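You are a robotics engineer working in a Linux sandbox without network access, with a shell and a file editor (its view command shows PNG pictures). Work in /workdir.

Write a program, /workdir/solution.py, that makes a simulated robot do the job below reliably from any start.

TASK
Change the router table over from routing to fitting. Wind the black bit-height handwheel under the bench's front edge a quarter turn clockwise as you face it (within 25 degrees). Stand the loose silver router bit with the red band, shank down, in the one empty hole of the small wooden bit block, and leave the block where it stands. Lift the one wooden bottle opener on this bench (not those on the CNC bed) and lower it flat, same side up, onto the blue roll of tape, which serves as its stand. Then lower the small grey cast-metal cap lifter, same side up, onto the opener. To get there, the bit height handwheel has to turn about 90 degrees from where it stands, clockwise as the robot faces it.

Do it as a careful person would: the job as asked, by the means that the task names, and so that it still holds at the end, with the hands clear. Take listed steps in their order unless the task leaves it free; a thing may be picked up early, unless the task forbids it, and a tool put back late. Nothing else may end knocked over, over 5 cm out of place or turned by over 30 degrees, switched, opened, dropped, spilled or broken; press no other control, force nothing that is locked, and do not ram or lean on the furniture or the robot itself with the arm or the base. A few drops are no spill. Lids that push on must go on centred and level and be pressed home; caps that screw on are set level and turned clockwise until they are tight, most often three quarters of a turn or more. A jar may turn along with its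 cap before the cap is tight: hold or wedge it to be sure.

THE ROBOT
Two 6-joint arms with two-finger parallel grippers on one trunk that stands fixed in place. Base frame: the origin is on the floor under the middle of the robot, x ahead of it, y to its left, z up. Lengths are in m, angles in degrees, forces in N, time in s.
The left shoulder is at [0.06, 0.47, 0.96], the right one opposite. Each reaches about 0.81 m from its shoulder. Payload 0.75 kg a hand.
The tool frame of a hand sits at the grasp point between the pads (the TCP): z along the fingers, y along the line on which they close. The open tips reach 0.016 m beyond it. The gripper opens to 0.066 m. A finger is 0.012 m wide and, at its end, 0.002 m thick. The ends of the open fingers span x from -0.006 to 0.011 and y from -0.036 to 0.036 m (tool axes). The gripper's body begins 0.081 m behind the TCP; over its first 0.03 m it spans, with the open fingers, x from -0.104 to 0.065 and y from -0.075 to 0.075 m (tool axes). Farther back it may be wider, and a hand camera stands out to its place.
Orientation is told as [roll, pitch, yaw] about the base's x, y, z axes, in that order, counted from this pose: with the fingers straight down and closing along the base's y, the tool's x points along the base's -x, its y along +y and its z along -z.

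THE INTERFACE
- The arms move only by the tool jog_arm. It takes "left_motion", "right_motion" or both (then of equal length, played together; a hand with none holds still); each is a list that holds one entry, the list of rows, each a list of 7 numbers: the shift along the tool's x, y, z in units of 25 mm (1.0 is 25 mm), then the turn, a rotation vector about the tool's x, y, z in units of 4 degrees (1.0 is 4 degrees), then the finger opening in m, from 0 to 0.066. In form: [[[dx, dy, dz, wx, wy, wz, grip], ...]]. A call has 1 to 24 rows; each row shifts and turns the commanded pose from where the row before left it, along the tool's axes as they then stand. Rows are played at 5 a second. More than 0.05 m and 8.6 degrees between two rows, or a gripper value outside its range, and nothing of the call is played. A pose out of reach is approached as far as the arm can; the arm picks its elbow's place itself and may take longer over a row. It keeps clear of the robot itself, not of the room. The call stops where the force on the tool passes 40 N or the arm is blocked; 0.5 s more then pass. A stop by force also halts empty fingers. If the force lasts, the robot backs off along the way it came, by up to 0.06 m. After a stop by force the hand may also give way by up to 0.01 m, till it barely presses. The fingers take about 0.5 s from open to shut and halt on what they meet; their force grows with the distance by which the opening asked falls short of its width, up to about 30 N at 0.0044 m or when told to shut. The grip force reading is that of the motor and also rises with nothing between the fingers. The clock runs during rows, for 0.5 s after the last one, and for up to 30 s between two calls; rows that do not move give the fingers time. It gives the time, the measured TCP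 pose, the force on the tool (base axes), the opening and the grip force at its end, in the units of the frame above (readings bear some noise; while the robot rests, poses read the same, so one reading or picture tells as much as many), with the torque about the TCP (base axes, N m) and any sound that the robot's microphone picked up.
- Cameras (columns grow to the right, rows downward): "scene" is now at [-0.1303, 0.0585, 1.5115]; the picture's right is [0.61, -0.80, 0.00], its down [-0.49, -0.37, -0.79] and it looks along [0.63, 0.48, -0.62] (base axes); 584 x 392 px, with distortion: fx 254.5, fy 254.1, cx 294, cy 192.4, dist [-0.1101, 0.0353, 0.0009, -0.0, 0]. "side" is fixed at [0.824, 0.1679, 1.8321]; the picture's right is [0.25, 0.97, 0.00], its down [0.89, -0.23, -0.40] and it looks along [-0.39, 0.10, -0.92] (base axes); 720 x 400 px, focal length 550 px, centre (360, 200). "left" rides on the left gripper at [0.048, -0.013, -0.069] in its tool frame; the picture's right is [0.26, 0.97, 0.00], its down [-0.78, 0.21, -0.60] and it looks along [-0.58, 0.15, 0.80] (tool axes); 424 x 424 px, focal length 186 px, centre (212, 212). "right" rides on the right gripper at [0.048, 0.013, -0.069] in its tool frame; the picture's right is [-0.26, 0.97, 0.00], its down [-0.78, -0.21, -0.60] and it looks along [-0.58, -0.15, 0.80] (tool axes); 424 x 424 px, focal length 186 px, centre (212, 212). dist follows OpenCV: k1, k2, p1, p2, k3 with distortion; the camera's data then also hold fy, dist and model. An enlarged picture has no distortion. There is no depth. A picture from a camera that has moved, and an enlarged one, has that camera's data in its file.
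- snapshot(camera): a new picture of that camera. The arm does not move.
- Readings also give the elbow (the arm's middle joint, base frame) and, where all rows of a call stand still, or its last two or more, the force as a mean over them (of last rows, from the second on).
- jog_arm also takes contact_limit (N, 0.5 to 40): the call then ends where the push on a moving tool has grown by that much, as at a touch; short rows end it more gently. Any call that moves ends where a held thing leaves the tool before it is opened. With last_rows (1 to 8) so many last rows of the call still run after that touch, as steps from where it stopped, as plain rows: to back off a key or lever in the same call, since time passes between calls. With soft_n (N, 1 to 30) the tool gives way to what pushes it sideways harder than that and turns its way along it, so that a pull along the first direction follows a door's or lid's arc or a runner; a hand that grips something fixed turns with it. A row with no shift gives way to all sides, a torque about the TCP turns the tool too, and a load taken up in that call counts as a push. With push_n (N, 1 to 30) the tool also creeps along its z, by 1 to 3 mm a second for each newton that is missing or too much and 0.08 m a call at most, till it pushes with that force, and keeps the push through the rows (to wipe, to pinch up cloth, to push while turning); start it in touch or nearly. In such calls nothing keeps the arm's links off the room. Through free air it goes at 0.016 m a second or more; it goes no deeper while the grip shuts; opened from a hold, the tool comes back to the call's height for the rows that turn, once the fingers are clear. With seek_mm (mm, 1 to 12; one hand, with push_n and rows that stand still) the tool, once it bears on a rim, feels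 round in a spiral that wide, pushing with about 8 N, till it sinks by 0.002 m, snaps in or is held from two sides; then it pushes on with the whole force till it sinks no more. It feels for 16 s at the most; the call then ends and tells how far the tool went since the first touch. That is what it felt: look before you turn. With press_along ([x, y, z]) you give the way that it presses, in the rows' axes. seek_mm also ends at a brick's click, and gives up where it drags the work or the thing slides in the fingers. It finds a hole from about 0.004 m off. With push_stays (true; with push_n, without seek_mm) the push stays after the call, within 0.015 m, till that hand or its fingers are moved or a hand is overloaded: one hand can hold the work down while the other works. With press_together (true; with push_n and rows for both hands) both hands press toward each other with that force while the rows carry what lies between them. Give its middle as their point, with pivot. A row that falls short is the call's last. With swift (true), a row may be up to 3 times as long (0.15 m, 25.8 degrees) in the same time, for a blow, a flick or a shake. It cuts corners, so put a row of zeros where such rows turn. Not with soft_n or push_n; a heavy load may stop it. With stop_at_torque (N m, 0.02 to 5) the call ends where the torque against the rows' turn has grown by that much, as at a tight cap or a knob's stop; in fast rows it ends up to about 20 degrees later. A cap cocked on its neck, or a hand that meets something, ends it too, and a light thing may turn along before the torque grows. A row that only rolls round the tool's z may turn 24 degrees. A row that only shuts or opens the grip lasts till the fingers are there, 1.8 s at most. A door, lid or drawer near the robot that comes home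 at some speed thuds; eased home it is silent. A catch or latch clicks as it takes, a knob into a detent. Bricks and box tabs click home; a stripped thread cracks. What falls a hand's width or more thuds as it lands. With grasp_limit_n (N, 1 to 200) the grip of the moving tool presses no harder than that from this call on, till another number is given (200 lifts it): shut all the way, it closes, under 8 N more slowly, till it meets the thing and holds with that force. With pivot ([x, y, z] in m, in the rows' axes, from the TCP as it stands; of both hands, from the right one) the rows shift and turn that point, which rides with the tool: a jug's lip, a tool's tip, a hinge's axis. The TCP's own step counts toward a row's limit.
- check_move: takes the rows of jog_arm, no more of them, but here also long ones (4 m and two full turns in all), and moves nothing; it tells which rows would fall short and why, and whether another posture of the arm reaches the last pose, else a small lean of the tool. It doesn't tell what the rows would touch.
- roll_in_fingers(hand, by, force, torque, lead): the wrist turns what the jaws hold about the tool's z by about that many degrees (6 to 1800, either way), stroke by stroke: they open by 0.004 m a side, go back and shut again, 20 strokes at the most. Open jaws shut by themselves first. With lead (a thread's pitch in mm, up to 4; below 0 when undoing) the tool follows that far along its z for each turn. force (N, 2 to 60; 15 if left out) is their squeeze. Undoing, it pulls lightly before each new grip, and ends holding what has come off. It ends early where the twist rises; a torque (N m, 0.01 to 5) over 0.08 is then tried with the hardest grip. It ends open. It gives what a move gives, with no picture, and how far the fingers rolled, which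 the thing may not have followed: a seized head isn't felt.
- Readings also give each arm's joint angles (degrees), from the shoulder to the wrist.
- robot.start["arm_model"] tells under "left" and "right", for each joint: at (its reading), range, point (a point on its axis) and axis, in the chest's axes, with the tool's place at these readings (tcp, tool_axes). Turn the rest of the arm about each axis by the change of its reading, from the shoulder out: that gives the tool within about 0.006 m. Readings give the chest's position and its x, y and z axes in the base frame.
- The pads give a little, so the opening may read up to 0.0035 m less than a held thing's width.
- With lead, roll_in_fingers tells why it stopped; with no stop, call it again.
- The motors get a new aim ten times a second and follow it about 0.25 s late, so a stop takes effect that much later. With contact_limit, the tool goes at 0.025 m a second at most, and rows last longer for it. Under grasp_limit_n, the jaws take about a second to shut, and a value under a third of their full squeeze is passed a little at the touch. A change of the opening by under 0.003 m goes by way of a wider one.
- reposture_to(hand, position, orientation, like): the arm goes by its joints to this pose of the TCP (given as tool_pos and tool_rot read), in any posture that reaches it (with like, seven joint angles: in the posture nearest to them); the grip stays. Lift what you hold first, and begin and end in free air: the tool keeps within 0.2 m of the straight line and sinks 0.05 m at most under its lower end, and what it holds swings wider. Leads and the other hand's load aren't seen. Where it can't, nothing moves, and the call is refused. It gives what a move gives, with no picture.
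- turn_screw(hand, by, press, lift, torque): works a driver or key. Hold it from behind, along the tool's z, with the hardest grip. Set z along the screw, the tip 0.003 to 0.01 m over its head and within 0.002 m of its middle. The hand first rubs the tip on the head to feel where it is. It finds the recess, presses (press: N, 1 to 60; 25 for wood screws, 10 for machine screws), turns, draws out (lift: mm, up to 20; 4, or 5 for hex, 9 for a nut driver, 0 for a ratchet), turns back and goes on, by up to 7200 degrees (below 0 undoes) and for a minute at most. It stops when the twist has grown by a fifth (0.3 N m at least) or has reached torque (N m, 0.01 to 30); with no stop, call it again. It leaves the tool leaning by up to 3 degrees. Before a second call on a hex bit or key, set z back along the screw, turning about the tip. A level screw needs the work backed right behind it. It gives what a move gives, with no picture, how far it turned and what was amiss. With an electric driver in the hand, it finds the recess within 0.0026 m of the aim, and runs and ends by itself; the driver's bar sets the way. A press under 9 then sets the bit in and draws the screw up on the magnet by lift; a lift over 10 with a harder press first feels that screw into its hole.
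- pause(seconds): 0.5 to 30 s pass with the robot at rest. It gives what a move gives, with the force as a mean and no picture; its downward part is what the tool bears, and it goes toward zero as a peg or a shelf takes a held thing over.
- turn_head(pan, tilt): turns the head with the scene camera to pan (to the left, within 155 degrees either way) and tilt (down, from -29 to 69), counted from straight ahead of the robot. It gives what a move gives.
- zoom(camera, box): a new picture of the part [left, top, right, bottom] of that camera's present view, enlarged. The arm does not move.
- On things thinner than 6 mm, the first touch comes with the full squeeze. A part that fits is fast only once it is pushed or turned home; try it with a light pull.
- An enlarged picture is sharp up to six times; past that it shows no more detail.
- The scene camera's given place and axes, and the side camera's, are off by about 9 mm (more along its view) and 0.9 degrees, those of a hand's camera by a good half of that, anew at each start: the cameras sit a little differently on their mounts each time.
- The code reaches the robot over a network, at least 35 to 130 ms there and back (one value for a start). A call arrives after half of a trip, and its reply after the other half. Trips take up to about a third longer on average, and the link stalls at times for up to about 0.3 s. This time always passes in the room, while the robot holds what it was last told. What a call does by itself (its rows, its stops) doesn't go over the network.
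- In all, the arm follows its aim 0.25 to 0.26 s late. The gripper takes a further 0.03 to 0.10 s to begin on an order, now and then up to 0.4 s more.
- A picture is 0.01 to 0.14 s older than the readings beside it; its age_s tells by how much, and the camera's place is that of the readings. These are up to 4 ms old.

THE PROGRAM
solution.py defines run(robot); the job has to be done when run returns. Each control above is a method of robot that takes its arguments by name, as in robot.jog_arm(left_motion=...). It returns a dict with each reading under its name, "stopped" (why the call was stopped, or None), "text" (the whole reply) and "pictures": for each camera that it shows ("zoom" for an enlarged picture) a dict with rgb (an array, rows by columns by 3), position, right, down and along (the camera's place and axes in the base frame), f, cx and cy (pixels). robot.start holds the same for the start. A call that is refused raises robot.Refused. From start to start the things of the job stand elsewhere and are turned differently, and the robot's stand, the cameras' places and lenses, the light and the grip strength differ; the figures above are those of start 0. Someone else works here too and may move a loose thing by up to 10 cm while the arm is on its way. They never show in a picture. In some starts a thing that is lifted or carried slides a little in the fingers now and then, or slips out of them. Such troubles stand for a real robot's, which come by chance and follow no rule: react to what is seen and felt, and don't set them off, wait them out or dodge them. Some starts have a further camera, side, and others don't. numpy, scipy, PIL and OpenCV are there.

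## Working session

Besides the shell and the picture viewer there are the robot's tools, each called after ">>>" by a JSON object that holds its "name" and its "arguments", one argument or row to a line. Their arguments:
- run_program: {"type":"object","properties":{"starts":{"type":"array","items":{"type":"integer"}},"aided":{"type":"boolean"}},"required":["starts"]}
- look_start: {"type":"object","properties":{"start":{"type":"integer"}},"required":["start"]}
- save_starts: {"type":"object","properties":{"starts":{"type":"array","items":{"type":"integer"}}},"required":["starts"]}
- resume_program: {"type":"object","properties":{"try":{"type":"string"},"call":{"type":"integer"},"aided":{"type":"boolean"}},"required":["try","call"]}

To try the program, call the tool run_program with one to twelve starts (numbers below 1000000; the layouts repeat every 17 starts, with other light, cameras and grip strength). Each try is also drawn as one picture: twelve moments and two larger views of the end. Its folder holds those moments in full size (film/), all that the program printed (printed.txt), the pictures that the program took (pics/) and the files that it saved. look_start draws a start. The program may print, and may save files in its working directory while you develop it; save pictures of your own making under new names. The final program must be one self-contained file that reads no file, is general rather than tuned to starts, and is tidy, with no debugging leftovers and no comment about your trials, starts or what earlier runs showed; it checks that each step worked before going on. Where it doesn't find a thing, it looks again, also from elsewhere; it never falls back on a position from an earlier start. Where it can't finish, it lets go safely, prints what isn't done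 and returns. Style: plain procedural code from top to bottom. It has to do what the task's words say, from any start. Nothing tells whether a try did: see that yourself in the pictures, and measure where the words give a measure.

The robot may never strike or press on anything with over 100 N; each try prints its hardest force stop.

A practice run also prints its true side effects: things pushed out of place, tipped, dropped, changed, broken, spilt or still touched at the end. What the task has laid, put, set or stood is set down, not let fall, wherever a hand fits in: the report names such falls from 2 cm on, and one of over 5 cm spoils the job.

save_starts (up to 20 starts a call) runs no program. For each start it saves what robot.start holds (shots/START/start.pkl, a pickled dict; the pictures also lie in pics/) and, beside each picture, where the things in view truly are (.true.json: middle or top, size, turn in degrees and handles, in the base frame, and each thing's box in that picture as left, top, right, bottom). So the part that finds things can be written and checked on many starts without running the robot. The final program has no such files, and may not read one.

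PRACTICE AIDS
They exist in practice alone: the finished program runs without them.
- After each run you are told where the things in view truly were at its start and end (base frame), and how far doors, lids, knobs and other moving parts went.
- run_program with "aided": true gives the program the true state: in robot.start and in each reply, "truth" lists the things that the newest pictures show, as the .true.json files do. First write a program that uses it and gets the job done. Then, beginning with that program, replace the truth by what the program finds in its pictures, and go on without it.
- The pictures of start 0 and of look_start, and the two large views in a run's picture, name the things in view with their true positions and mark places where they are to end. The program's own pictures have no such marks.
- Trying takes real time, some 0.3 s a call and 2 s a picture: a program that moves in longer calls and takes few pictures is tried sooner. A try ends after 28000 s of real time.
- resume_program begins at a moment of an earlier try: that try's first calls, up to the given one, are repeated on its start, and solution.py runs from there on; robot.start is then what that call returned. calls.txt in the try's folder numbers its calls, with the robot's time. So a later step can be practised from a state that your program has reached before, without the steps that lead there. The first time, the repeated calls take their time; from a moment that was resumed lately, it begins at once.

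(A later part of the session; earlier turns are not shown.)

```bash
cd /workdir; cat src/c_vision.py src/d_world.py src/e_things.py | grep -v '#D$'
```

```text
# ---------------------------------------------------------------- pictures

def as_view(picture):
    """A picture without distortion, in linear light, with its camera's stated pose."""
    rgb, centre = picture["rgb"], np.array([picture["cx"], picture["cy"]]) - 0.5
    if picture.get("dist") is not None:
        lens = np.array([[picture["f"], 0, centre[0]], [0, picture["fy"], centre[1]], [0, 0, 1]])
        ideal = np.array([[picture["f"], 0, centre[0]], [0, picture["f"], centre[1]], [0, 0, 1]])
        rgb = cv2.undistort(rgb, lens, np.array(picture["dist"]), None, ideal)
    axes = np.column_stack([picture[key] for key in ("right", "down", "along")])
    pose = rigid(picture["position"], rotation_of(axes))
    return dict(light=(rgb.astype(np.float32) / 255) ** 2.2, f=picture["f"], centre=centre, pose=pose,
                shown=np.pad(np.ones(np.subtract(rgb.shape[:2], 6), np.float32), 3), screens=[])


def project(view, points, pose=None):
    pose = view["pose"] if pose is None else pose
    seen = (np.asarray(points) - pose[:3, 3]) @ pose[:3, :3]
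    return view["centre"] + view["f"] * seen[..., :2] / np.maximum(seen[..., 2:], 1e-3)


def sample(image, pixels):
    grid = np.clip(pixels, -1e4, 1e4).reshape(len(pixels), -1, 2).astype(np.float32)
    return cv2.remap(image, grid, None, cv2.INTER_LINEAR).reshape(pixels.shape[:-1] + image.shape[2:])


def screened(view, screens):
    """The view with the parts out of use that lie behind any of the screens, each a cloud of points."""
    shown = view["shown"].copy()
    for points in screens:
        outline = cv2.convexHull(np.clip(project(view, points), -30000, 30000).astype(np.int32))
        cv2.fillConvexPoly(shown, outline, 0)
        cv2.polylines(shown, [outline], True, 0, 7)
    return {**view, "shown": shown, "screens": view["screens"] + screens}


def zoom(view, point, span):
    """An enlarged view, about span metres high at the point, from the camera whose whole view is given."""
    size = np.array(view["shown"].shape[::-1])
    share = np.clip(span * view["f"] / carried(inv(view["pose"]), point)[2] / size[1], 1 / 6, 1)
    corner = np.clip(project(view, point) - size * share / 2, 0, size * (1 - share))
    box = np.r_[corner, corner + size * share].astype(int).tolist()
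    picture = view["robot"].zoom(camera=view["camera"], box=box)["pictures"]["zoom"]
    return screened({**view, **as_view(picture), "pose": view["pose"]}, view["screens"])


def snapshot(robot, camera):
    return dict(as_view(robot.snapshot(camera=camera)["pictures"][camera]), robot=robot, camera=camera)


def from_above(view, low, high, height, cell):
    """The view laid onto a level plane, as a map with rows along x and columns along y, and what it covers."""
    xs, ys = np.meshgrid(np.arange(low[0], high[0], cell), np.arange(low[1], high[1], cell), indexing="ij")
    pixels = project(view, np.dstack([xs, ys, np.full_like(xs, height)]))
    return sample(view["light"], pixels), sample(view["shown"], pixels) > 0.99


# ---------------------------------------------------------------- fitting models to edges

# An edge is a row of seven numbers: a point, a point a little farther along it, and its kind.
# Seen along the edge, its left side is the darker or the lighter one, or either; or it is a dark line.
DARKER, LIGHTER, EITHER, DARK_LINE = range(4)


def edges_along(corners, kind, spacing):
    rows = []
    for start, end in zip(np.array(corners[:-1], float), np.array(corners[1:], float)):
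        count = max(1, round(norm(end - start) / spacing))
        points = start + np.outer((np.arange(count) + 0.5) / count, end - start)
        rows.append(np.c_[points, points + 1e-4 * (end - start) / norm(end - start), np.full(count, kind)])
    return np.vstack(rows)


def edges_moved(pose, edges):
    return np.c_[carried(pose, edges[:, :3]), carried(pose, edges[:, 3:6]), edges[:, 6]]


def edge_strengths(view, camera, edges, reach):
    """How strongly each edge shows at offsets of up to reach pixels across it."""
    start = project(view, edges[:, :3], camera)
    along = project(view, edges[:, 3:6], camera) - start
    along /= norm(along, axis=1, keepdims=True) + 1e-12
    across = along[:, ::-1] * [1, -1]
    offsets = np.arange(-reach - 6, reach + 6.25, 0.5)
    pixels = start[:, None] + offsets[:, None] * across[:, None]
    profile = sum(sample(view["light"], pixels + k * along[:, None]) for k in (-1.5, 0, 1.5)) / 3
    slopes = gaussian_filter1d(profile, 1.6, axis=1, order=1) / (profile.mean((1, 2), keepdims=True) + 0.01)
    slope = slopes.mean(2)
    falls, rises = np.maximum(-slope, 0), np.maximum(slope, 0)
    dips = np.sqrt(np.max([np.roll(falls, k, 1) * np.roll(rises, -k, 1) for k in range(2, 10)], 0))
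    strength = np.choose(edges[:, 6:].astype(int), [falls, rises, np.sqrt(slope ** 2 + 4 * slopes.var(2)), dips])
    shown = maximum_filter1d(1 - sample(view["shown"], pixels), 7, axis=1) < 0.01
    return across, offsets[12:-12], np.where(shown, strength, np.nan)[:, 12:-12]


def edge_slopes(model, state, spread, across):
    """How many pixels each edge moves across itself for a step along each column of spread."""
    def places(values):
        return np.vstack([project(view, edges[:, :3], camera) for view, camera, edges in model(values)])
    now = places(state)
    return np.array([((places(state + 1e-3 * step) - now) * across).sum(1) * 1e3 for step in spread.T]).T


def search(model, guess, spread, reach):
    """The state near the guess that puts most edges on edges of the pictures, found by trying many."""
    found = [edge_strengths(*part, reach) for part in model(guess)]
    strength = np.nan_to_num(np.vstack([part[2] for part in found]))
    useful = strength.max(1) > 0.04
    if useful.sum() < 10:
        return guess
    slopes = edge_slopes(model, guess, spread, np.vstack([part[0] for part in found]))[useful]
    strength = np.minimum(strength[useful] / 0.08, 1) ** 2
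    random = np.random.default_rng(0)
    trials = random.normal(size=(4000, spread.shape[1]))
    for blur in (6, 4, 2.5, 1.5, 1):
        blurred = gaussian_filter1d(maximum_filter1d(strength, int(2 * blur) + 1, axis=1), blur, axis=1)
        blurred[:, [0, -1]] = 0
        columns = np.clip(np.rint(2 * (trials @ slopes.T + reach)), 0, 4 * reach).astype(int)
        scores = blurred[np.arange(len(slopes)), columns].sum(1) - 0.5 * (trials ** 2).sum(1)
        best = trials[np.argsort(-scores)[:60]]
        scatter = min(0.5, blur / np.sqrt((slopes ** 2).sum(1).mean()))
        trials = np.vstack([best, random.normal(np.repeat(best, 30, 0), scatter)])
    return guess + spread @ best[0]


def fit(model, guess, spread, start=None, reaches=(6, 4, 3, 2, 2)):
    """Pulls a model onto the nearest edges. model(state) lists (view, camera pose, edges) for each view.

    Gives the state, the share of the edges in sight that were met, and the covariance."""
    state = np.array(guess if start is None else start, float)
    for reach in reaches:
        found = [edge_strengths(*part, reach) for part in model(state)]
        offsets, strength = found[0][1][1:-1], np.vstack([part[2] for part in found])
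        before, here, after = strength[:, :-2], strength[:, 1:-1], strength[:, 2:]
        peaks = (here >= before) & (here > after) & (here > 0.02)
        merit = np.where(peaks, np.sqrt(here) * np.exp(-1.1 * (offsets / reach) ** 2), 0)
        exact = offsets + 0.25 * (before - after) / np.minimum(before - 2 * here + after, -1e-9)
        met = peaks.any(1)
        misses = np.where(met, exact[np.arange(len(met)), merit.argmax(1)], 0)
        slopes = edge_slopes(model, state, spread, np.vstack([part[0] for part in found])) * met[:, None]
        step = np.zeros(spread.shape[1])
        for scale in (reach / 2, reach / 3, reach / 4, reach / 4):
            weights = 2 / (1 + ((misses - slopes @ step) / scale) ** 2)
            stiffness = slopes.T @ (slopes * weights[:, None]) + np.eye(len(step))
            step = np.linalg.solve(stiffness, slopes.T @ (weights * misses) - np.linalg.pinv(spread) @ (state - guess))
        state = state + spread @ step
    in_sight = np.isfinite(strength[:, 2 * reach]).sum()
    quality = (met & (abs(misses - slopes @ step) < 1)).sum() / max(in_sight, 0.25 * len(met))
    return state, quality, spread @ inv(stiffness) @ spread.T


# ---------------------------------------------------------------- the router table

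# The bench frame has its origin where the router's bit comes through the top, x away from the front edge.
BENCH_HEIGHT = 0.83
FRONT_EDGE = -0.415
TOP_FRONT, TOP_SIDE = -0.3365, 0.4112
TRACK_FRONT, TRACK_BACK = -0.154, -0.1243
PLATE_FRONT, PLATE_SIDE = -0.1121, 0.1486
TABLE_EDGES = np.vstack([edges_along([(*start, 0), (*end, 0)], kind, 0.009) for start, end, kind in [
    ((TOP_FRONT, -0.4), (TOP_FRONT, 0.4), DARK_LINE),
    ((-0.33, TOP_SIDE), (-0.16, TOP_SIDE), DARK_LINE), ((-0.12, TOP_SIDE), (0.1, TOP_SIDE), DARK_LINE),
    ((-0.33, -TOP_SIDE), (-0.16, -TOP_SIDE), DARK_LINE), ((-0.12, -TOP_SIDE), (0.1, -TOP_SIDE), DARK_LINE),
    ((TRACK_FRONT, 0.7), (TRACK_FRONT, -0.7), DARKER), ((TRACK_BACK, -0.7), (TRACK_BACK, 0.7), DARKER),
    ((PLATE_FRONT, 0.13), (PLATE_FRONT, -0.13), DARKER),
    ((-0.09, -PLATE_SIDE), (0.09, -PLATE_SIDE), DARKER), ((0.09, PLATE_SIDE), (-0.09, PLATE_SIDE), DARKER),
    ((FRONT_EDGE, -0.7), (FRONT_EDGE, 0.7), DARKER)]])


def spot_table(view):
    """A rough pose of the bench frame, from the pattern of white top, black parts and wood, and its score."""
    cell, low = 0.008, np.array([0.0, -1.5])
    light, covered = from_above(view, low, (1.5, 1.5), BENCH_HEIGHT, cell)
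    logs = np.log(light + 0.01)
    features = np.dstack([logs.mean(2), 2 * (logs[..., 0] - logs[..., 2])])
    features[~covered] = features[covered].mean(0) if covered.any() else 0
    grid = np.dstack([*np.meshgrid(np.arange(-0.4, 0.1, cell), np.arange(-0.55, 0.55, cell), indexing="ij")])
    trials = []
    for yaw in range(-18, 19, 2):
        x, y = np.moveaxis(grid @ turn(Z, yaw)[:2, :2], 2, 0)
        pattern = np.where(((x > TOP_FRONT) & (abs(y) < TOP_SIDE))[..., None], (0, 0), (-0.5, 2))
        pattern[(x > TRACK_FRONT) & (x < TRACK_BACK) | (x > PLATE_FRONT) & (abs(y) < PLATE_SIDE)] = (-2.5, 0)
        scores = cv2.matchTemplate(features, pattern.astype(np.float32), cv2.TM_CCOEFF_NORMED)
        scores *= cv2.matchTemplate(np.float32(covered), np.ones_like(x, np.float32), cv2.TM_CCORR) > 0.6 * x.size
        place = low + cell * np.array(np.unravel_index(scores.argmax(), scores.shape)) - grid[0, 0]
        trials.append((scores.max(), rigid((*place, BENCH_HEIGHT)) @ turn(Z, yaw)))
    return max(trials, key=lambda trial: trial[0])


def white_in(view, otherwise):
    """The colour of the table's white top in this view."""
    top = np.mgrid[TOP_FRONT + 0.01:TRACK_FRONT - 0.01:0.01, 0.01 - TOP_SIDE:TOP_SIDE:0.01, 0:1][..., 0]
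    pixels = project(view, np.moveaxis(top, 0, 2))
    colours = sample(view["light"], pixels)[sample(view["shown"], pixels) > 0.99]
    if len(colours) < 50:
        return otherwise
    return np.median(colours[colours[:, 2] >= np.percentile(colours[:, 2], 30)], axis=0) + 0.001


def turn_head_to(robot, camera_place, point):
    way = point - camera_place
    robot.turn_head(pan=float(bearing(way)), tilt=float(min(-elevation(way), 68)))


def look_from_head(job, point):
    """Turns the head to a point on the bench and finds the camera's true pose from the table's lines."""
    robot, base = job["robot"], job["base"]
    turn_head_to(robot, robot.start["pictures"]["scene"]["position"], carried(inv(base), point))
    view = snapshot(robot, "scene")
    stated, spread = view["pose"], np.diag([0.012] * 3 + [0.015] * 3)
    views = [view]

    def model(change):
        return [(each, nudged(base @ stated, change), TABLE_EDGES) for each in views]
    change, _, _ = fit(model, np.zeros(6), spread, search(model, np.zeros(6), spread, 15))
    view["pose"] = nudged(base @ stated, change)
    views = [zoom(view, (-0.19, y, 0), 0.55) for y in (-0.2, 0.25)]
    change, quality, _ = fit(model, np.zeros(6), spread, change)
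    view["pose"] = nudged(base @ stated, change)
    if quality < 0.55:
        return False
    base = turn(Z, bearing((view["pose"] @ inv(stated))[:2, 0]))
    base[:3, 3] = (view["pose"][:3, 3] - carried(base, stated[:3, 3])) * [1, 1, 0] - BENCH_HEIGHT * Z
    view["white"] = white_in(view, np.full(3, 0.6))
    job.update(scene=view, base=base)
    return True


def find_table(job):
    robot = job["robot"]
    pan, tilt = robot.start["head pan, tilt"]
    for pan, tilt in ((pan, tilt), (0, 45), (35, 45), (-35, 45)):
        robot.turn_head(pan=pan, tilt=tilt)
        score, bench = spot_table(snapshot(robot, "scene"))
        job["base"] = inv(bench)
        if score > 0.3 and look_from_head(job, (-0.27, 0.1, 0)):
            for arm in job["arms"]:
                arm["base"] = job["base"]
            return True
    return False


# ---------------------------------------------------------------- calibrating the hands

FINGERTIP = np.array([0.0025, 0, 0.0169])


def finger_corners(opening, depth):
    """The four corners of the finger on the tool's +y side, this far back from its tip."""
    return np.array([(x, opening / 2 + y, FINGERTIP[2] - depth)
                     for x in (0.0074 + 0.204 * depth, -0.0025 - 0.358 * depth)
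                     for y in (0.1005 * depth, 0.0022 + 0.437 * depth)])


def finger_edges(opening):
    """The outline of both fingers as the hand's camera sees it, in the tool frame."""
    tip, near, middle, far = (finger_corners(opening, depth) for depth in (0, 0.001, 0.03, 0.05))
    one = np.vstack([edges_along(corners, DARKER, 0.0012) for corners in (
        (middle[1], near[1]), (tip[0] - 0.001 * X, tip[2] + 0.001 * X), (near[2], far[2]))])
    return np.vstack([one, np.c_[one[:, :6] * [1, -1, 1, 1, -1, 1], np.full(len(one), LIGHTER)]])


def screens_of(arm):
    """The fingers and what they hold, as clouds of points in the tool frame."""
    corners = np.vstack([finger_corners(arm["width"], depth) for depth in (0, 0.07)])
    load = [carried(arm["load"], body_of(arm["holds"]))] if arm["holds"] in ("opener", "lifter") else []
    return [corners, corners * [1, -1, 1]] + load


def look_from_hand(arm):
    """A view of the hand's camera. The table's lines in it sharpen what is known of the arm's errors."""
    take_reading(arm, arm["robot"].pause(seconds=0.5))
    whole = snapshot(arm["robot"], arm["hand"])
    camera = whole["pose"] = tool_pose(arm) @ arm["mount"]
    view = screened(whole, [carried(tool_pose(arm), points) for points in screens_of(arm)]
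                    + [carried(pose, body_of(name)) for name, pose in arm["things"].items() if name != arm["holds"]])
    edges = TABLE_EDGES[carried(inv(camera), TABLE_EDGES[:, :3])[:, 2] > 0.04]
    edges = edges[sample(view["shown"], project(view, edges[:, :3], camera)) > 0] if len(edges) else edges
    spread = np.linalg.cholesky(arm["doubt"] + np.diag(FRESH_DOUBT ** 2))

    def model(errors):
        return [(view, true_pose(arm, arm["joints"], errors) @ arm["mount"], edges)]
    trusted = False
    if len(edges) > 40:
        errors, quality, doubt = fit(model, arm["errors"], spread, search(model, arm["errors"], spread, 40))
        trusted = quality > 0.45
        if trusted:
            arm.update(errors=errors, doubt=doubt)
    if not arm["calibrated"]:
        arm["white"] = white_in(view, arm["white"])
    whole.update(pose=tool_pose(arm) @ arm["mount"], white=arm["white"], trusted=trusted)
    return screened(whole, [carried(tool_pose(arm), points) for points in screens_of(arm)[:2]])


def find_mount(arm):
    """Finds where the camera sits on the hand from the outline of the fingers against the white top."""
    robot, hand, nominal = arm["robot"], arm["hand"], CAMERA_MOUNT[arm["hand"]]
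    shots = []
    for opening, span in ((OPEN, 0.11), (0.02, 0.09)):
        if arm["grip"] != opening:
            set_grip(arm, opening)
        whole = dict(as_view(robot.start["pictures"][hand]), robot=robot, camera=hand, pose=nominal)
        shots.append((zoom(whole, (0, 0, 0), span), finger_edges(arm["width"])))

    def model(change):
        return [(view, nudged(nominal, change), edges) for view, edges in shots]
    spread, change, best = np.diag([0.005] * 3 + [0.008] * 3), np.zeros(6), 0.6
    for reach in (90, 50):
        change, quality, _ = fit(model, np.zeros(6), spread, search(model, change, spread, reach), (15, 10, 6, 4, 2, 2))
        if quality > best:
            best, arm["mount"] = quality, nudged(nominal, change)
    return best > 0.6


def hover_pose(arm, point, yaw=0):
    """A pose high over the point, with the fingers leaning as the reach asks."""
    way = point - shoulder_of(arm)
    lean = np.clip(200 * (norm(way[:2]) - 0.56), -10, 20)
    return overhead(arm, rigid(point) @ turn(Z, bearing(way)) @ turn(Y, -lean) @ turn(Z, yaw) @ FINGERS_DOWN)


def calibrate(arm):
    """Learns the camera's mount and the arm's errors over the white top; tells whether that worked."""
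    if arm["calibrated"]:
        return True
    mounted, looks = False, 0
    for x, y, yaw in ((-0.23, 0.24, 0), (-0.28, 0.12, 45), (-0.2, 0.18, -30), (-0.25, 0.3, 20), (-0.3, 0.05, 0)):
        travel(arm, hover_pose(arm, np.array([x, np.clip(shoulder_of(arm)[1], -y, y), 0]), yaw * SIDE[arm["hand"]]))
        mounted = mounted or find_mount(arm)
        looks += mounted and look_from_hand(arm)["trusted"]
        if looks == 2:
            arm["calibrated"] = True
            break
    return arm["calibrated"]


# ---------------------------------------------------------------- the things

def rectangle(x_low, x_high, y_low, y_high):
    return np.array([(x_low, y_low), (x_high, y_low), (x_high, y_high), (x_low, y_high)])


def circle(x, y, radius, count=24):
    angles = np.linspace(0, 2 * np.pi, count, endpoint=False)
    return np.c_[x + radius * np.cos(angles), y + radius * np.sin(angles)]


def level(outline, height):
    return np.c_[outline, np.full(len(outline), height)]


# A thing's frame has its origin on the ground under its middle. Outlines run counterclockwise.
SHANK_RADIUS, CHAMFER, BAND_RADIUS, BAND_LOW, BAND_HIGH = 0.0032, 0.0007, 0.0033, 0.034, 0.039
BIT_AXIS = rigid((-0.032, 0, 0.0032)) @ turn(Y, 88)  # from the shank's tip toward the head
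BLOCK_HEIGHT, HOLE_DEPTH, HOLE_RADIUS = 0.03, 0.022, 0.004
HOLE = np.array([0.036, 0, BLOCK_HEIGHT])
TAPE_HEIGHT, OPENER_HEIGHT = 0.025, 0.019
OPENER_SIDE = np.array([(-1397, 87), (-1382, 229), (-1325, 325), (-1223, 339), (-1159, 312), (-1023, 227), (-905, 231),
                        (-521, 271), (-362, 382), (54, 559), (418, 676), (770, 722), (1109, 681), (1284, 580),
                        (1372, 379), (1400, 102)]) / 1e4
OPENER_OUTLINE = np.vstack([OPENER_SIDE * [1, -1], OPENER_SIDE[::-1]])
LIFTER_PLATE = np.array([(0, 335), (-300, 158), (-342, -148), (-245, -330), (245, -330), (342, -148), (300, 158)]) / 1e4
LIFTER_HOOD = rectangle(-0.0202, 0.0202, 0.0008, 0.0185)
# Each thing as upright prisms: outline, foot and top.
SOLIDS = {"tape": [(circle(0, 0, 0.056, 48), 0, TAPE_HEIGHT)],
          "opener": [(OPENER_OUTLINE, 0, OPENER_HEIGHT)],
          "block": [(rectangle(-0.055, 0.055, -0.022, 0.022), 0, BLOCK_HEIGHT),
                    (rectangle(-0.04, 0.016, -0.006, 0.006), BLOCK_HEIGHT, 0.074)],
          "lifter": [(LIFTER_PLATE, 0, 0.0035), (LIFTER_HOOD, 0.0035, 0.022)],
          "bit": [(rectangle(-0.032, 0.032, -0.005, 0.005), 0, 0.01)]}
SEATED_BIT = level(circle(*HOLE[:2], 0.006), 0.074)
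# A surface that the fingertips may touch counts as this much lower than it is.
TOUCH = 0.007
# The bench and what stands on it for good, as outline and top: the fence, the sander, the tins and blocks.
FIXTURES = [(rectangle(FRONT_EDGE, 0.5, -1, 1), -TOUCH), (rectangle(0.07, 0.5, -1, 1), 0.12),
            (rectangle(-0.09, 0.5, -1, -0.43), 0.15), (rectangle(-0.16, 0.5, 0.74, 1), 0.06)]
PLATFORM = level(rectangle(-0.4, 0.185, -0.6, 0.6), BENCH_HEIGHT + 0.003)


def prism_points(outline, foot, top, spacing=0.012):
    ring = edges_along(level([*outline, outline[0]], 0), EITHER, spacing)[:, :2]
    return np.vstack([level(np.vstack([outline, ring]), height)
                      for height in np.linspace(foot, top, 2 + int((top - foot) / 0.03))])


def body_of(name):
    return np.vstack([prism_points(*solid) for solid in SOLIDS[name]])
```

```bash
cd /workdir; cat src/f_find.py | grep -v '#D$'
```

```text
# ---------------------------------------------------------------- finding the things

BAND_MIDDLE = (BAND_LOW + BAND_HIGH) / 2
BAND = carried(BIT_AXIS, BAND_MIDDLE * Z)
# Lightness, red over green and green over blue, as logarithms against the white top: mean and scatter.
COLOURS = {"tape": ((-1.4, -0.6, -1.05), (1.2, 0.35, 0.4)), "opener": ((-0.1, 0.2, 0.25), (0.55, 0.12, 0.13)),
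           "block": ((-0.25, 0.24, 0.32), (0.6, 0.12, 0.13)), "lifter": ((-2.3, 0.09, 0.08), (1.1, 0.2, 0.2))}
# Where that colour shows, and the height at which the thing's outline is first picked out.
PATCHES = {"tape": (np.vstack([circle(0, 0, 0.054), circle(0, 0, 0.044)[::-1]]), TAPE_HEIGHT),
           "opener": (OPENER_OUTLINE * [0.93, 0.8], 0.01), "lifter": (LIFTER_PLATE * 0.85, 0.002),
           "block": (rectangle(-0.05, 0.05, -0.018, 0.018), BLOCK_HEIGHT)}


def colour_features(light, white):
    logs = np.log(light / white + 0.01)
    return np.stack([logs.mean(-1), logs[..., 0] - logs[..., 1], logs[..., 1] - logs[..., 2]], -1).astype(np.float32)


def likeness(name, light, white):
    """How much each pixel looks like the thing, from 0 to 1. Pale wood may be burnt out by the sun."""
    mean, scatter = COLOURS[name]
    alike = np.exp(-0.5 * (((colour_features(light, white) - mean) / scatter) ** 2).sum(-1))
    return np.maximum(alike, 0.4 * (light[..., 0] > 0.95) * (name in ("opener", "block"))).astype(np.float32)


def redness(light, white):
    return np.clip(np.maximum(colour_features(light, white), 0) @ np.float32([0, 2.5, -2.5]) - 0.5, 0, 1)


def ring_edges(outline, height, kind, spacing):
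    return edges_along(level([*outline, outline[0]], height), kind, spacing)


def prism_edges(outline, foot, top, eye, spacing, rounding=0):
    """The edges of an upright prism as they show from the eye."""
    ring = ring_edges(outline, top, EITHER, spacing)
    outward, sight = np.cross(ring[:, 3:6] - ring[:, :3], Z) / 1e-4, eye - ring[:, :3]
    slant = np.arctan2((sight * outward).sum(1), sight[:, 2])[:, None]
    drop = rounding * (1 - abs(np.sin(slant)))
    shift = np.where(slant > 0, foot - top + drop, -drop) * Z - rounding * (1 - np.cos(slant)) * outward
    outer = ring + np.c_[shift, shift, np.zeros(len(ring))]
    return outer if rounding else np.vstack([outer, ring[slant[:, 0] > 0]])


def rod_edges(radius, low, high, eye, spacing):
    """The two sides of a rod along z as they show from the eye."""
    side = radius * np.cross(Z, eye) / norm(eye[:2])
    return np.vstack([edges_along([way * side + low * Z, way * side + high * Z], EITHER, spacing) for way in (1, -1)])


def rim_edges(radius, height, toward, spacing):
    """The third of a circle about z that faces a given way."""
    corners = turn(Z, bearing(toward) + np.linspace(-60, 60, 7)) @ (radius, 0, height, 1)
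    return edges_along(corners[:, :3], EITHER, spacing)


def edges_of(name, eye, spacing):
    """The edges of a thing, in its own frame, as they show from the eye."""
    if name == "bit":
        eye = carried(inv(BIT_AXIS), eye)
        rims = (SHANK_RADIUS, CHAMFER), (BAND_RADIUS, BAND_LOW), (BAND_RADIUS, BAND_HIGH)
        return edges_moved(BIT_AXIS, np.vstack([rod_edges(SHANK_RADIUS, CHAMFER, BAND_LOW, eye, spacing),
                                                rod_edges(BAND_RADIUS, BAND_LOW, BAND_HIGH, eye, spacing),
                                                *[rim_edges(*rim, eye, spacing / 3) for rim in rims]]))
    parts = [prism_edges(*SOLIDS[name][0], eye, spacing, {"opener": 0.0058, "lifter": 0.0005}.get(name, 0))]
    if name == "tape":
        parts.append(ring_edges(circle(0, 0, 0.041, 48), TAPE_HEIGHT, EITHER, spacing))
    if name == "opener":
        parts.append(ring_edges(circle(-0.1177, 0, 0.0071), OPENER_HEIGHT, EITHER, spacing))
    if name == "block":
        parts.append(ring_edges(circle(*HOLE[:2], HOLE_RADIUS), BLOCK_HEIGHT, DARKER, spacing))
    if name == "lifter":
        hood, foot, top = SOLIDS[name][1]
        holes = [ring_edges(circle(x, -0.021, 0.0025, 8), foot, EITHER, spacing) for x in (-0.02, 0.02)]
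        plate = np.vstack(parts + holes)
        rays = plate[:, :3] + np.linspace(0, top - foot, 6)[:, None, None] * (eye - plate[:, :3]) / eye[2]
        hidden = ((rays[..., :2] > hood[0]) & (rays[..., :2] < hood[2])).all(2).any(0)
        parts = [plate[~hidden], ring_edges(hood, top, EITHER, spacing)]
    return np.vstack(parts)


def streakiness(view, axis):
    """How well the picture along this axis shows streaks that run the length of a shiny shank and end at its tip."""
    eye, along = carried(inv(axis), view["pose"][:3, 3]), np.arange(-0.006, BAND_LOW - 0.0015, 0.001)
    strip = np.linspace(-1, 1, 17)[:, None] * SHANK_RADIUS * np.cross(Z, eye) / norm(eye[:2]) + along[:, None, None] * Z
    pixels = project(view, carried(axis, strip))
    shown = maximum_filter1d(1 - sample(view["shown"], pixels).min(1), 5) < 0.01
    shank, beyond = shown & (along > 0.0015), shown & (along < -0.0015)
    if shank.sum() < 10:
        return 0
    logs = np.log(sample(view["light"], pixels).mean(2) + 0.02)
    slopes = gaussian_filter1d(gaussian_filter1d(logs, 1, axis=1, order=1), 0.7, axis=0)
    usual = slopes[shank].mean(0)
    alike = 2 * (slopes * usual).mean(1) / ((slopes ** 2 + usual ** 2).mean(1) + 4e-4)
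    return np.sort(alike[shank])[:shank.sum() // 3].mean() - 0.5 * max(0, min(alike[beyond], default=0))


def refine_bit(view, guess, degrees):
    """A score and the bit's pose near the guess, from its red band and the streaks on its shank."""
    cell, band = 0.0004, carried(guess, BAND)
    low = band[:2] - 0.014
    light, covered = from_above(view, low, 2 * band[:2] - low, band[2], cell)
    red = redness(cv2.GaussianBlur(light, (0, 0), 0.7), view["white"]) * covered
    count, _, stats, middles = cv2.connectedComponentsWithStats(np.uint8(red > 0.5))
    largest = 1 + np.argmax(stats[1:, cv2.CC_STAT_AREA]) if count > 1 else 0
    if not 1.5e-5 < stats[largest, cv2.CC_STAT_AREA] * cell ** 2 < 1e-4:
        return 0, guess
    spot = np.r_[low + cell * middles[largest, ::-1], band[2]]
    sight = view["pose"][:3, 3] - spot

    def pose_at(yaw):
        attitude = turn(Z, yaw) @ rigid(rotation=rotation_of(guess))
        along, across, up = carried(inv(attitude), sight)
        bulge = np.pi / 4 * SHANK_RADIUS * along / np.hypot(across, up)
        return rigid(spot) @ attitude @ rigid(bulge * X - BAND)
    yaws = np.arange(-3 * degrees, 3 * degrees, 0.5)
    scores = [streakiness(view, pose_at(yaw) @ BIT_AXIS) for yaw in yaws]
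    return 0.1 + max(scores), pose_at(yaws[np.argmax(scores)])


def band_sight(view, bit):
    """Points at all heights on the view's line of sight to the bit's band."""
    band = carried(bit, BAND)
    sight = view["pose"][:3, 3] - band
    return band + np.outer(np.arange(0, 0.075, 0.0005) - band[2], sight / sight[2])


def crossed_sights(first, second, guess):
    """A score and the pose of the bit that looks like the guess in the first view and suits the second best."""
    spots = band_sight(first, guess)
    red = sample(cv2.GaussianBlur(redness(second["light"], second["white"]), (0, 0), 5), project(second, spots))
    spot, normal = spots[red.argmax()], np.cross(guess[:3, 0], spots[-1] - spots[0])
    ways = (turn(normal / norm(normal), np.arange(360)) @ guess)[:, :3, 0]
    poses = [rigid(spot) @ turn(Z, bearing(way) * (way[2] < 0.98)) @ turn(Y, -elevation(way)) @ rigid(-BAND)
             for way in ways if abs(way[2]) * BAND_LOW < spot[2] + 0.002]
    scores = [(streakiness(first, pose @ BIT_AXIS) + streakiness(second, pose @ BIT_AXIS)) / 2 for pose in poses]
    return max(scores) * (red.max() > 0.2), poses[np.argmax(scores)]


def colour_share(view, name, pose):
    """How well the thing's colour shows where it should, from 0 to 1."""
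    if name == "bit":
        pose, test = pose @ BIT_AXIS, redness
        patch = rim_edges(BAND_RADIUS, BAND_MIDDLE, carried(inv(pose), view["pose"][:3, 3]), 0.001)
    else:
        patch, test = ring_edges(*PATCHES[name], EITHER, 0.002), functools.partial(likeness, name)
    pixels = project(view, carried(pose, patch[:, None, :3]))
    shown = sample(view["shown"], pixels)
    return min(1, (test(sample(view["light"], pixels), view["white"]) * shown).sum() / (shown.sum() + 0.1) / 0.3)


def tip_share(view, axis):
    """How clearly the shank ends where it should, from 0.5 to 1."""
    rim = rim_edges(SHANK_RADIUS, CHAMFER, carried(inv(axis), view["pose"][:3, 3]), 0.0005)
    strength = np.nan_to_num(edge_strengths(view, view["pose"], edges_moved(axis, rim), 1)[2])
    return np.interp(np.median(strength.max(1)), (0.03, 0.06), (0.5, 1))


def match(view, name, guess, spread):
    """A score up to 1 for how well the thing's edges and colour are seen near the guess, and its pose there."""
    eye = carried(inv(guess), view["pose"][:3, 3])
    pixel = norm(eye) / view["f"]
    edges = edges_of(name, eye, 5 * pixel)

    def model(change):
        return [(view, view["pose"], edges_moved(nudged(guess, change), edges))]
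    start = search(model, np.zeros(6), spread, int(np.clip(4 * abs(spread[:3]).max() / pixel, 8, 80)))
    change, quality, _ = fit(model, np.zeros(6), spread, start, (4, 3, 2, 2))
    pose = nudged(guess, change)
    quality *= tip_share(view, pose @ BIT_AXIS) if name == "bit" else 1
    return quality * colour_share(view, name, pose), pose


def refine(view, name, guess, degrees):
    """The score and pose of a thing that lies within some millimetres and degrees of the guess."""
    if name == "bit":
        return refine_bit(view, guess, degrees)
    if is_tilted(guess):
        return match(view, name, guess, np.diag([0.012, 0.012, 0.001, 0.05, 0.05, np.radians(degrees)]))
    return match(view, name, guess, np.diag([0.003, 0.003, 0, 0, 0, np.radians(degrees)])[:, [0, 1, 5]])


def hole_darkness(view, block):
    """How much darker the place of the empty hole is than the wood round it, from 0 to 1."""
    inside, around = (np.median(sample(view["light"], project(view, carried(block, ring))[:, None]))
                      for ring in HOLE + np.array([level(circle(0, 0, radius), 0) for radius in (0.002, 0.009)]))
    return np.clip(np.log((around + 0.01) / (inside + 0.01)) / 2, 0, 1)


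def mosaic(views, low, high, height, cell):
    light, covered = from_above(views[0], low, high, height, cell)
    for view in views[1:]:
        more, also = from_above(view, low, high, height, cell)
        light[also], covered = more[also], covered | also
    return cv2.GaussianBlur(light, (0, 0), 0.7), covered


def peaks_of(scores, low, cell, least, apart):
    """Poses at the few highest peaks of a map of scores, best first."""
    poses = []
    while scores.max() > least and len(poses) < 7:
        row, column = np.unravel_index(scores.argmax(), scores.shape)
        poses.append(rigid((*(low + cell * np.array([row, column])), 0)))
        cv2.circle(scores, (int(column), int(row)), int(apart / cell), 0, -1)
    return poses


def red_spots(views, low, high):
    """Poses of the bit that put its band on the small red spots in the views, best first."""
    cell = 0.001
    light, covered = mosaic(views, low, high, BAND[2], cell)
    red = redness(light, views[0]["white"]) * covered
    return peaks_of(cv2.blur(red, (5, 5)) - 3 * cv2.blur(red, (25, 25)), low - BAND[:2], cell, 0.15, 0.02)


def score_maps(views, name, low, high, cell, yaws, edges_at, contrast):
    """For each yaw, a map of how well the thing's colour and the level edges edges_at(yaw) show at each place."""
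    patch, height = PATCHES[name]
    light, covered = mosaic(views, low, high, height, cell)
    features = colour_features(light + 0.03, views[0]["white"]) * np.float32([1, 2.5, 2.5])
    slopes = cv2.Sobel(features, -1, 0, 1) + 1j * cv2.Sobel(features, -1, 1, 0)
    ridges = (slopes ** 2).sum(2) / ((abs(slopes) ** 2).sum(2) + contrast ** 2)
    ridges *= cv2.erode(np.float32(covered), np.ones((7, 7)))
    ridges = cv2.GaussianBlur(np.dstack([ridges.real, ridges.imag]).astype(np.float32), (0, 0), 0.7)
    alike = likeness(name, light, views[0]["white"]) * covered
    edges = [edges_moved(turn(Z, yaw), edges_at(yaw)) for yaw in yaws]
    radius = int(norm(np.vstack(edges)[:, :2], axis=1).max() / cell) + 2
    ridges, alike = (cv2.copyMakeBorder(image, *[radius] * 4, cv2.BORDER_CONSTANT) for image in (ridges, alike))
    maps = []
    for yaw, turned in zip(yaws, edges):
        normals = -((turned[:, 3:5] - turned[:, :2]) @ [1e4, 1e4j]) ** 2 / len(turned)
        pattern = np.zeros((2 * radius + 1, 2 * radius + 1, 2), np.float32)
        cells = np.rint(turned[:, :2] / cell + radius).astype(int)
        np.add.at(pattern, tuple(cells.T), np.c_[normals.real, normals.imag])
        corners = np.rint(carried(turn(Z, yaw), level(patch, 0))[:, 1::-1] / cell + radius).astype(np.int32)
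        area = cv2.fillPoly(np.zeros(pattern.shape[:2], np.float32), [corners], 1)
        maps.append(cv2.matchTemplate(ridges, pattern, cv2.TM_CCORR)
                    * np.minimum(cv2.matchTemplate(alike, area / area.sum(), cv2.TM_CCORR) / 0.5, 1))
    return np.array(maps)


def ranked_poses(maps, low, cell, yaws, least):
    """The best pose on each of the maps, best first, without the poor ones and those like a better one."""
    scores, poses = maps.max((1, 2)), []
    for k in np.argsort(-scores):
        place = low + cell * np.array(np.unravel_index(maps[k].argmax(), maps[k].shape))
        pose = rigid((*place, 0)) @ turn(Z, yaws[k])
        if scores[k] > max(least, 0.7 * scores.max()) and all(distance(pose, other) > 0.1 for other in poses):
            poses.append(pose)
    return poses[:7]


def candidates(views, name):
    """Poses all over the bench at which the thing's outline and colour are most alike to the views, best first."""
    low, high, cell = np.array([FRONT_EDGE - 0.06, -0.5]), (0.06, 0.8), 0.0025
    if name == "bit":
        return red_spots(views, low, high)
    yaws = np.linspace(0, 360, {"tape": 1, "lifter": 30}.get(name, 72), endpoint=False)
    outline = ring_edges(SOLIDS[name][0][0], 0, EITHER, cell)
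    maps = score_maps(views, name, low, high, cell, yaws, lambda yaw: outline, 0.9)
    if name == "lifter":
        return peaks_of(maps.max(0), low, cell, max(0.1, 0.5 * maps.max()), 0.03)
    return ranked_poses(maps, low, cell, yaws, 0.1)


def lifter_candidates(close, place):
    """The lifter's outline is nearly round; its hood and holes in a close view tell which way it is turned."""
    low, cell, yaws = place[:2] - 0.07, 0.001, np.arange(0, 360, 5)

    def edges_at(yaw):
        eye = carried(turn(Z, -yaw), close["pose"][:3, 3] - place)
        edges = edges_of("lifter", eye, 2 * cell)
        parallax = (edges[:, :3] - eye) * (edges[:, 2:3] - PATCHES["lifter"][1]) / (eye[2] - edges[:, 2:3])
        return edges + np.c_[parallax, parallax, np.zeros(len(edges))]
    maps = score_maps([close], "lifter", low, low + 0.14, cell, yaws, edges_at, 0.25)
    return ranked_poses(maps, low, cell, yaws, 0.42)


SPAN = {"bit": 0.1, "block": 0.15, "lifter": 0.22, "opener": 0.32, "tape": 0.15}
SURE = 0.55


def confirm(job, view, name):
    """Looks closely at where the thing should be and notes its exact pose; tells whether it is there."""
    if name not in job["things"]:
        return False
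    guess = job["things"][name]
    close = zoom(view, guess[:3, 3], SPAN[name])
    score, pose = refine(close, name, guess, 3)
    if view["camera"] != "scene":
        # From so near, even a small error in the hand's height or lean would spoil the match.
        score = max(score, match(close, name, pose, np.diag([0.002, 0.002, 0.0015, 0.008, 0.008, 0.02]))[0])
    if score > SURE:
        job["things"][name] = pose
    return score > SURE


def settled(job, name, pose):
    """The pose in which the thing comes to rest at this place: flat, or propped on the things that lie there."""
    ground = obstacles(job, [other for other, place in job["things"].items() if other == name or place[2, 3] > 0.035])
    rim = ring_edges(SOLIDS[name][0][0], 0, EITHER, 0.005)[:, :3]
    points, balance = np.vstack(rim * np.linspace(0, 0.97, 12)[:, None, None]), OPENER_BALANCE * (name == "opener")
    beside, above = gaps(ground, carried(levelled(pose), points))
    plane = linprog(balance + Z, -points - Z, (above * (beside == 0)).min(0), bounds=(-1, 1)).x
    return levelled(pose) @ rigid(plane[2] * Z, np.cross(plane, Z))


def resting_poses(job, view, name, guess):
    """The guess, and the poses on or against other things that would look much the same; the level ones first."""
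    sight, poses = view["pose"][:3, 3] - guess[:3, 3], [guess]
    for height in () if name in ("tape", "block") else (0.01, TAPE_HEIGHT, TAPE_HEIGHT + OPENER_HEIGHT):
        for _ in range(2):
            pose = settled(job, name, rigid(sight * height / sight[2]) @ guess)
            height = pose[2, 3]
        if all(distance(pose, other) > 0.005 for other in poses):
            poses.insert(0, pose)
    return sorted(poses, key=is_tilted)


def seek(job, view, views, name):
    """Searches the views for the thing all over the bench; tells whether it was found."""
    best, close, place = SURE, None, None
    for rough in candidates(views, name):
        if close is None or norm(rough[:3, 3] - place) > 0.03:
            close, place = zoom(view, rough[:3, 3], SPAN[name]), rough[:3, 3]
        for guess in lifter_candidates(close, rough[:3, 3]) if name == "lifter" else [rough]:
            for resting in resting_poses(job, view, name, guess):
                score, pose = refine(close, name, resting, 60 if name == "bit" else 5)
                score *= hole_darkness(close, pose) if name == "block" else 1
                if score > best:
                    best, job["things"][name] = score + 0.03, pose
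    return best > SURE


def outlooks(job):
    """Whole views with enlargements to search in: from the head, and then from the hands high over the bench."""
    for places in ([(-0.25, -0.05), (-0.25, 0.4)], [(-0.15, -0.35), (-0.15, 0.15), (-0.15, 0.6), (-0.3, 0.15)]):
        yield job["scene"], [zoom(job["scene"], (x, y, 0), 0.42) for x, y in places]
    for arm in job["arms"]:
        for aside in (-0.1, 0.3):
            place = np.array([-0.3, shoulder_of(arm)[1] + SIDE[arm["hand"]] * aside, 0.25])
            if reach_over(job, arm, hover_pose(arm, place, 120 * SIDE[arm["hand"]])):
                view = look_from_hand(arm)
                yield view, [view]


def look_around(job, needed):
    """Brings the things' poses up to date and seeks those that have moved; tells whether the needed ones are seen."""
    missing = [name for name in SOLIDS if name in (*needed, *job["things"]) and not confirm(job, job["scene"], name)]
    if missing and any([park(arm) for arm in job["arms"]]):
        missing = [name for name in missing if not confirm(job, job["scene"], name)]
    for view, views in outlooks(job) if missing else ():
        missing = [name for name in missing if not seek(job, view, views, name)]
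        if not set(missing) & set(needed):
            break
    return not set(missing) & set(needed)
```

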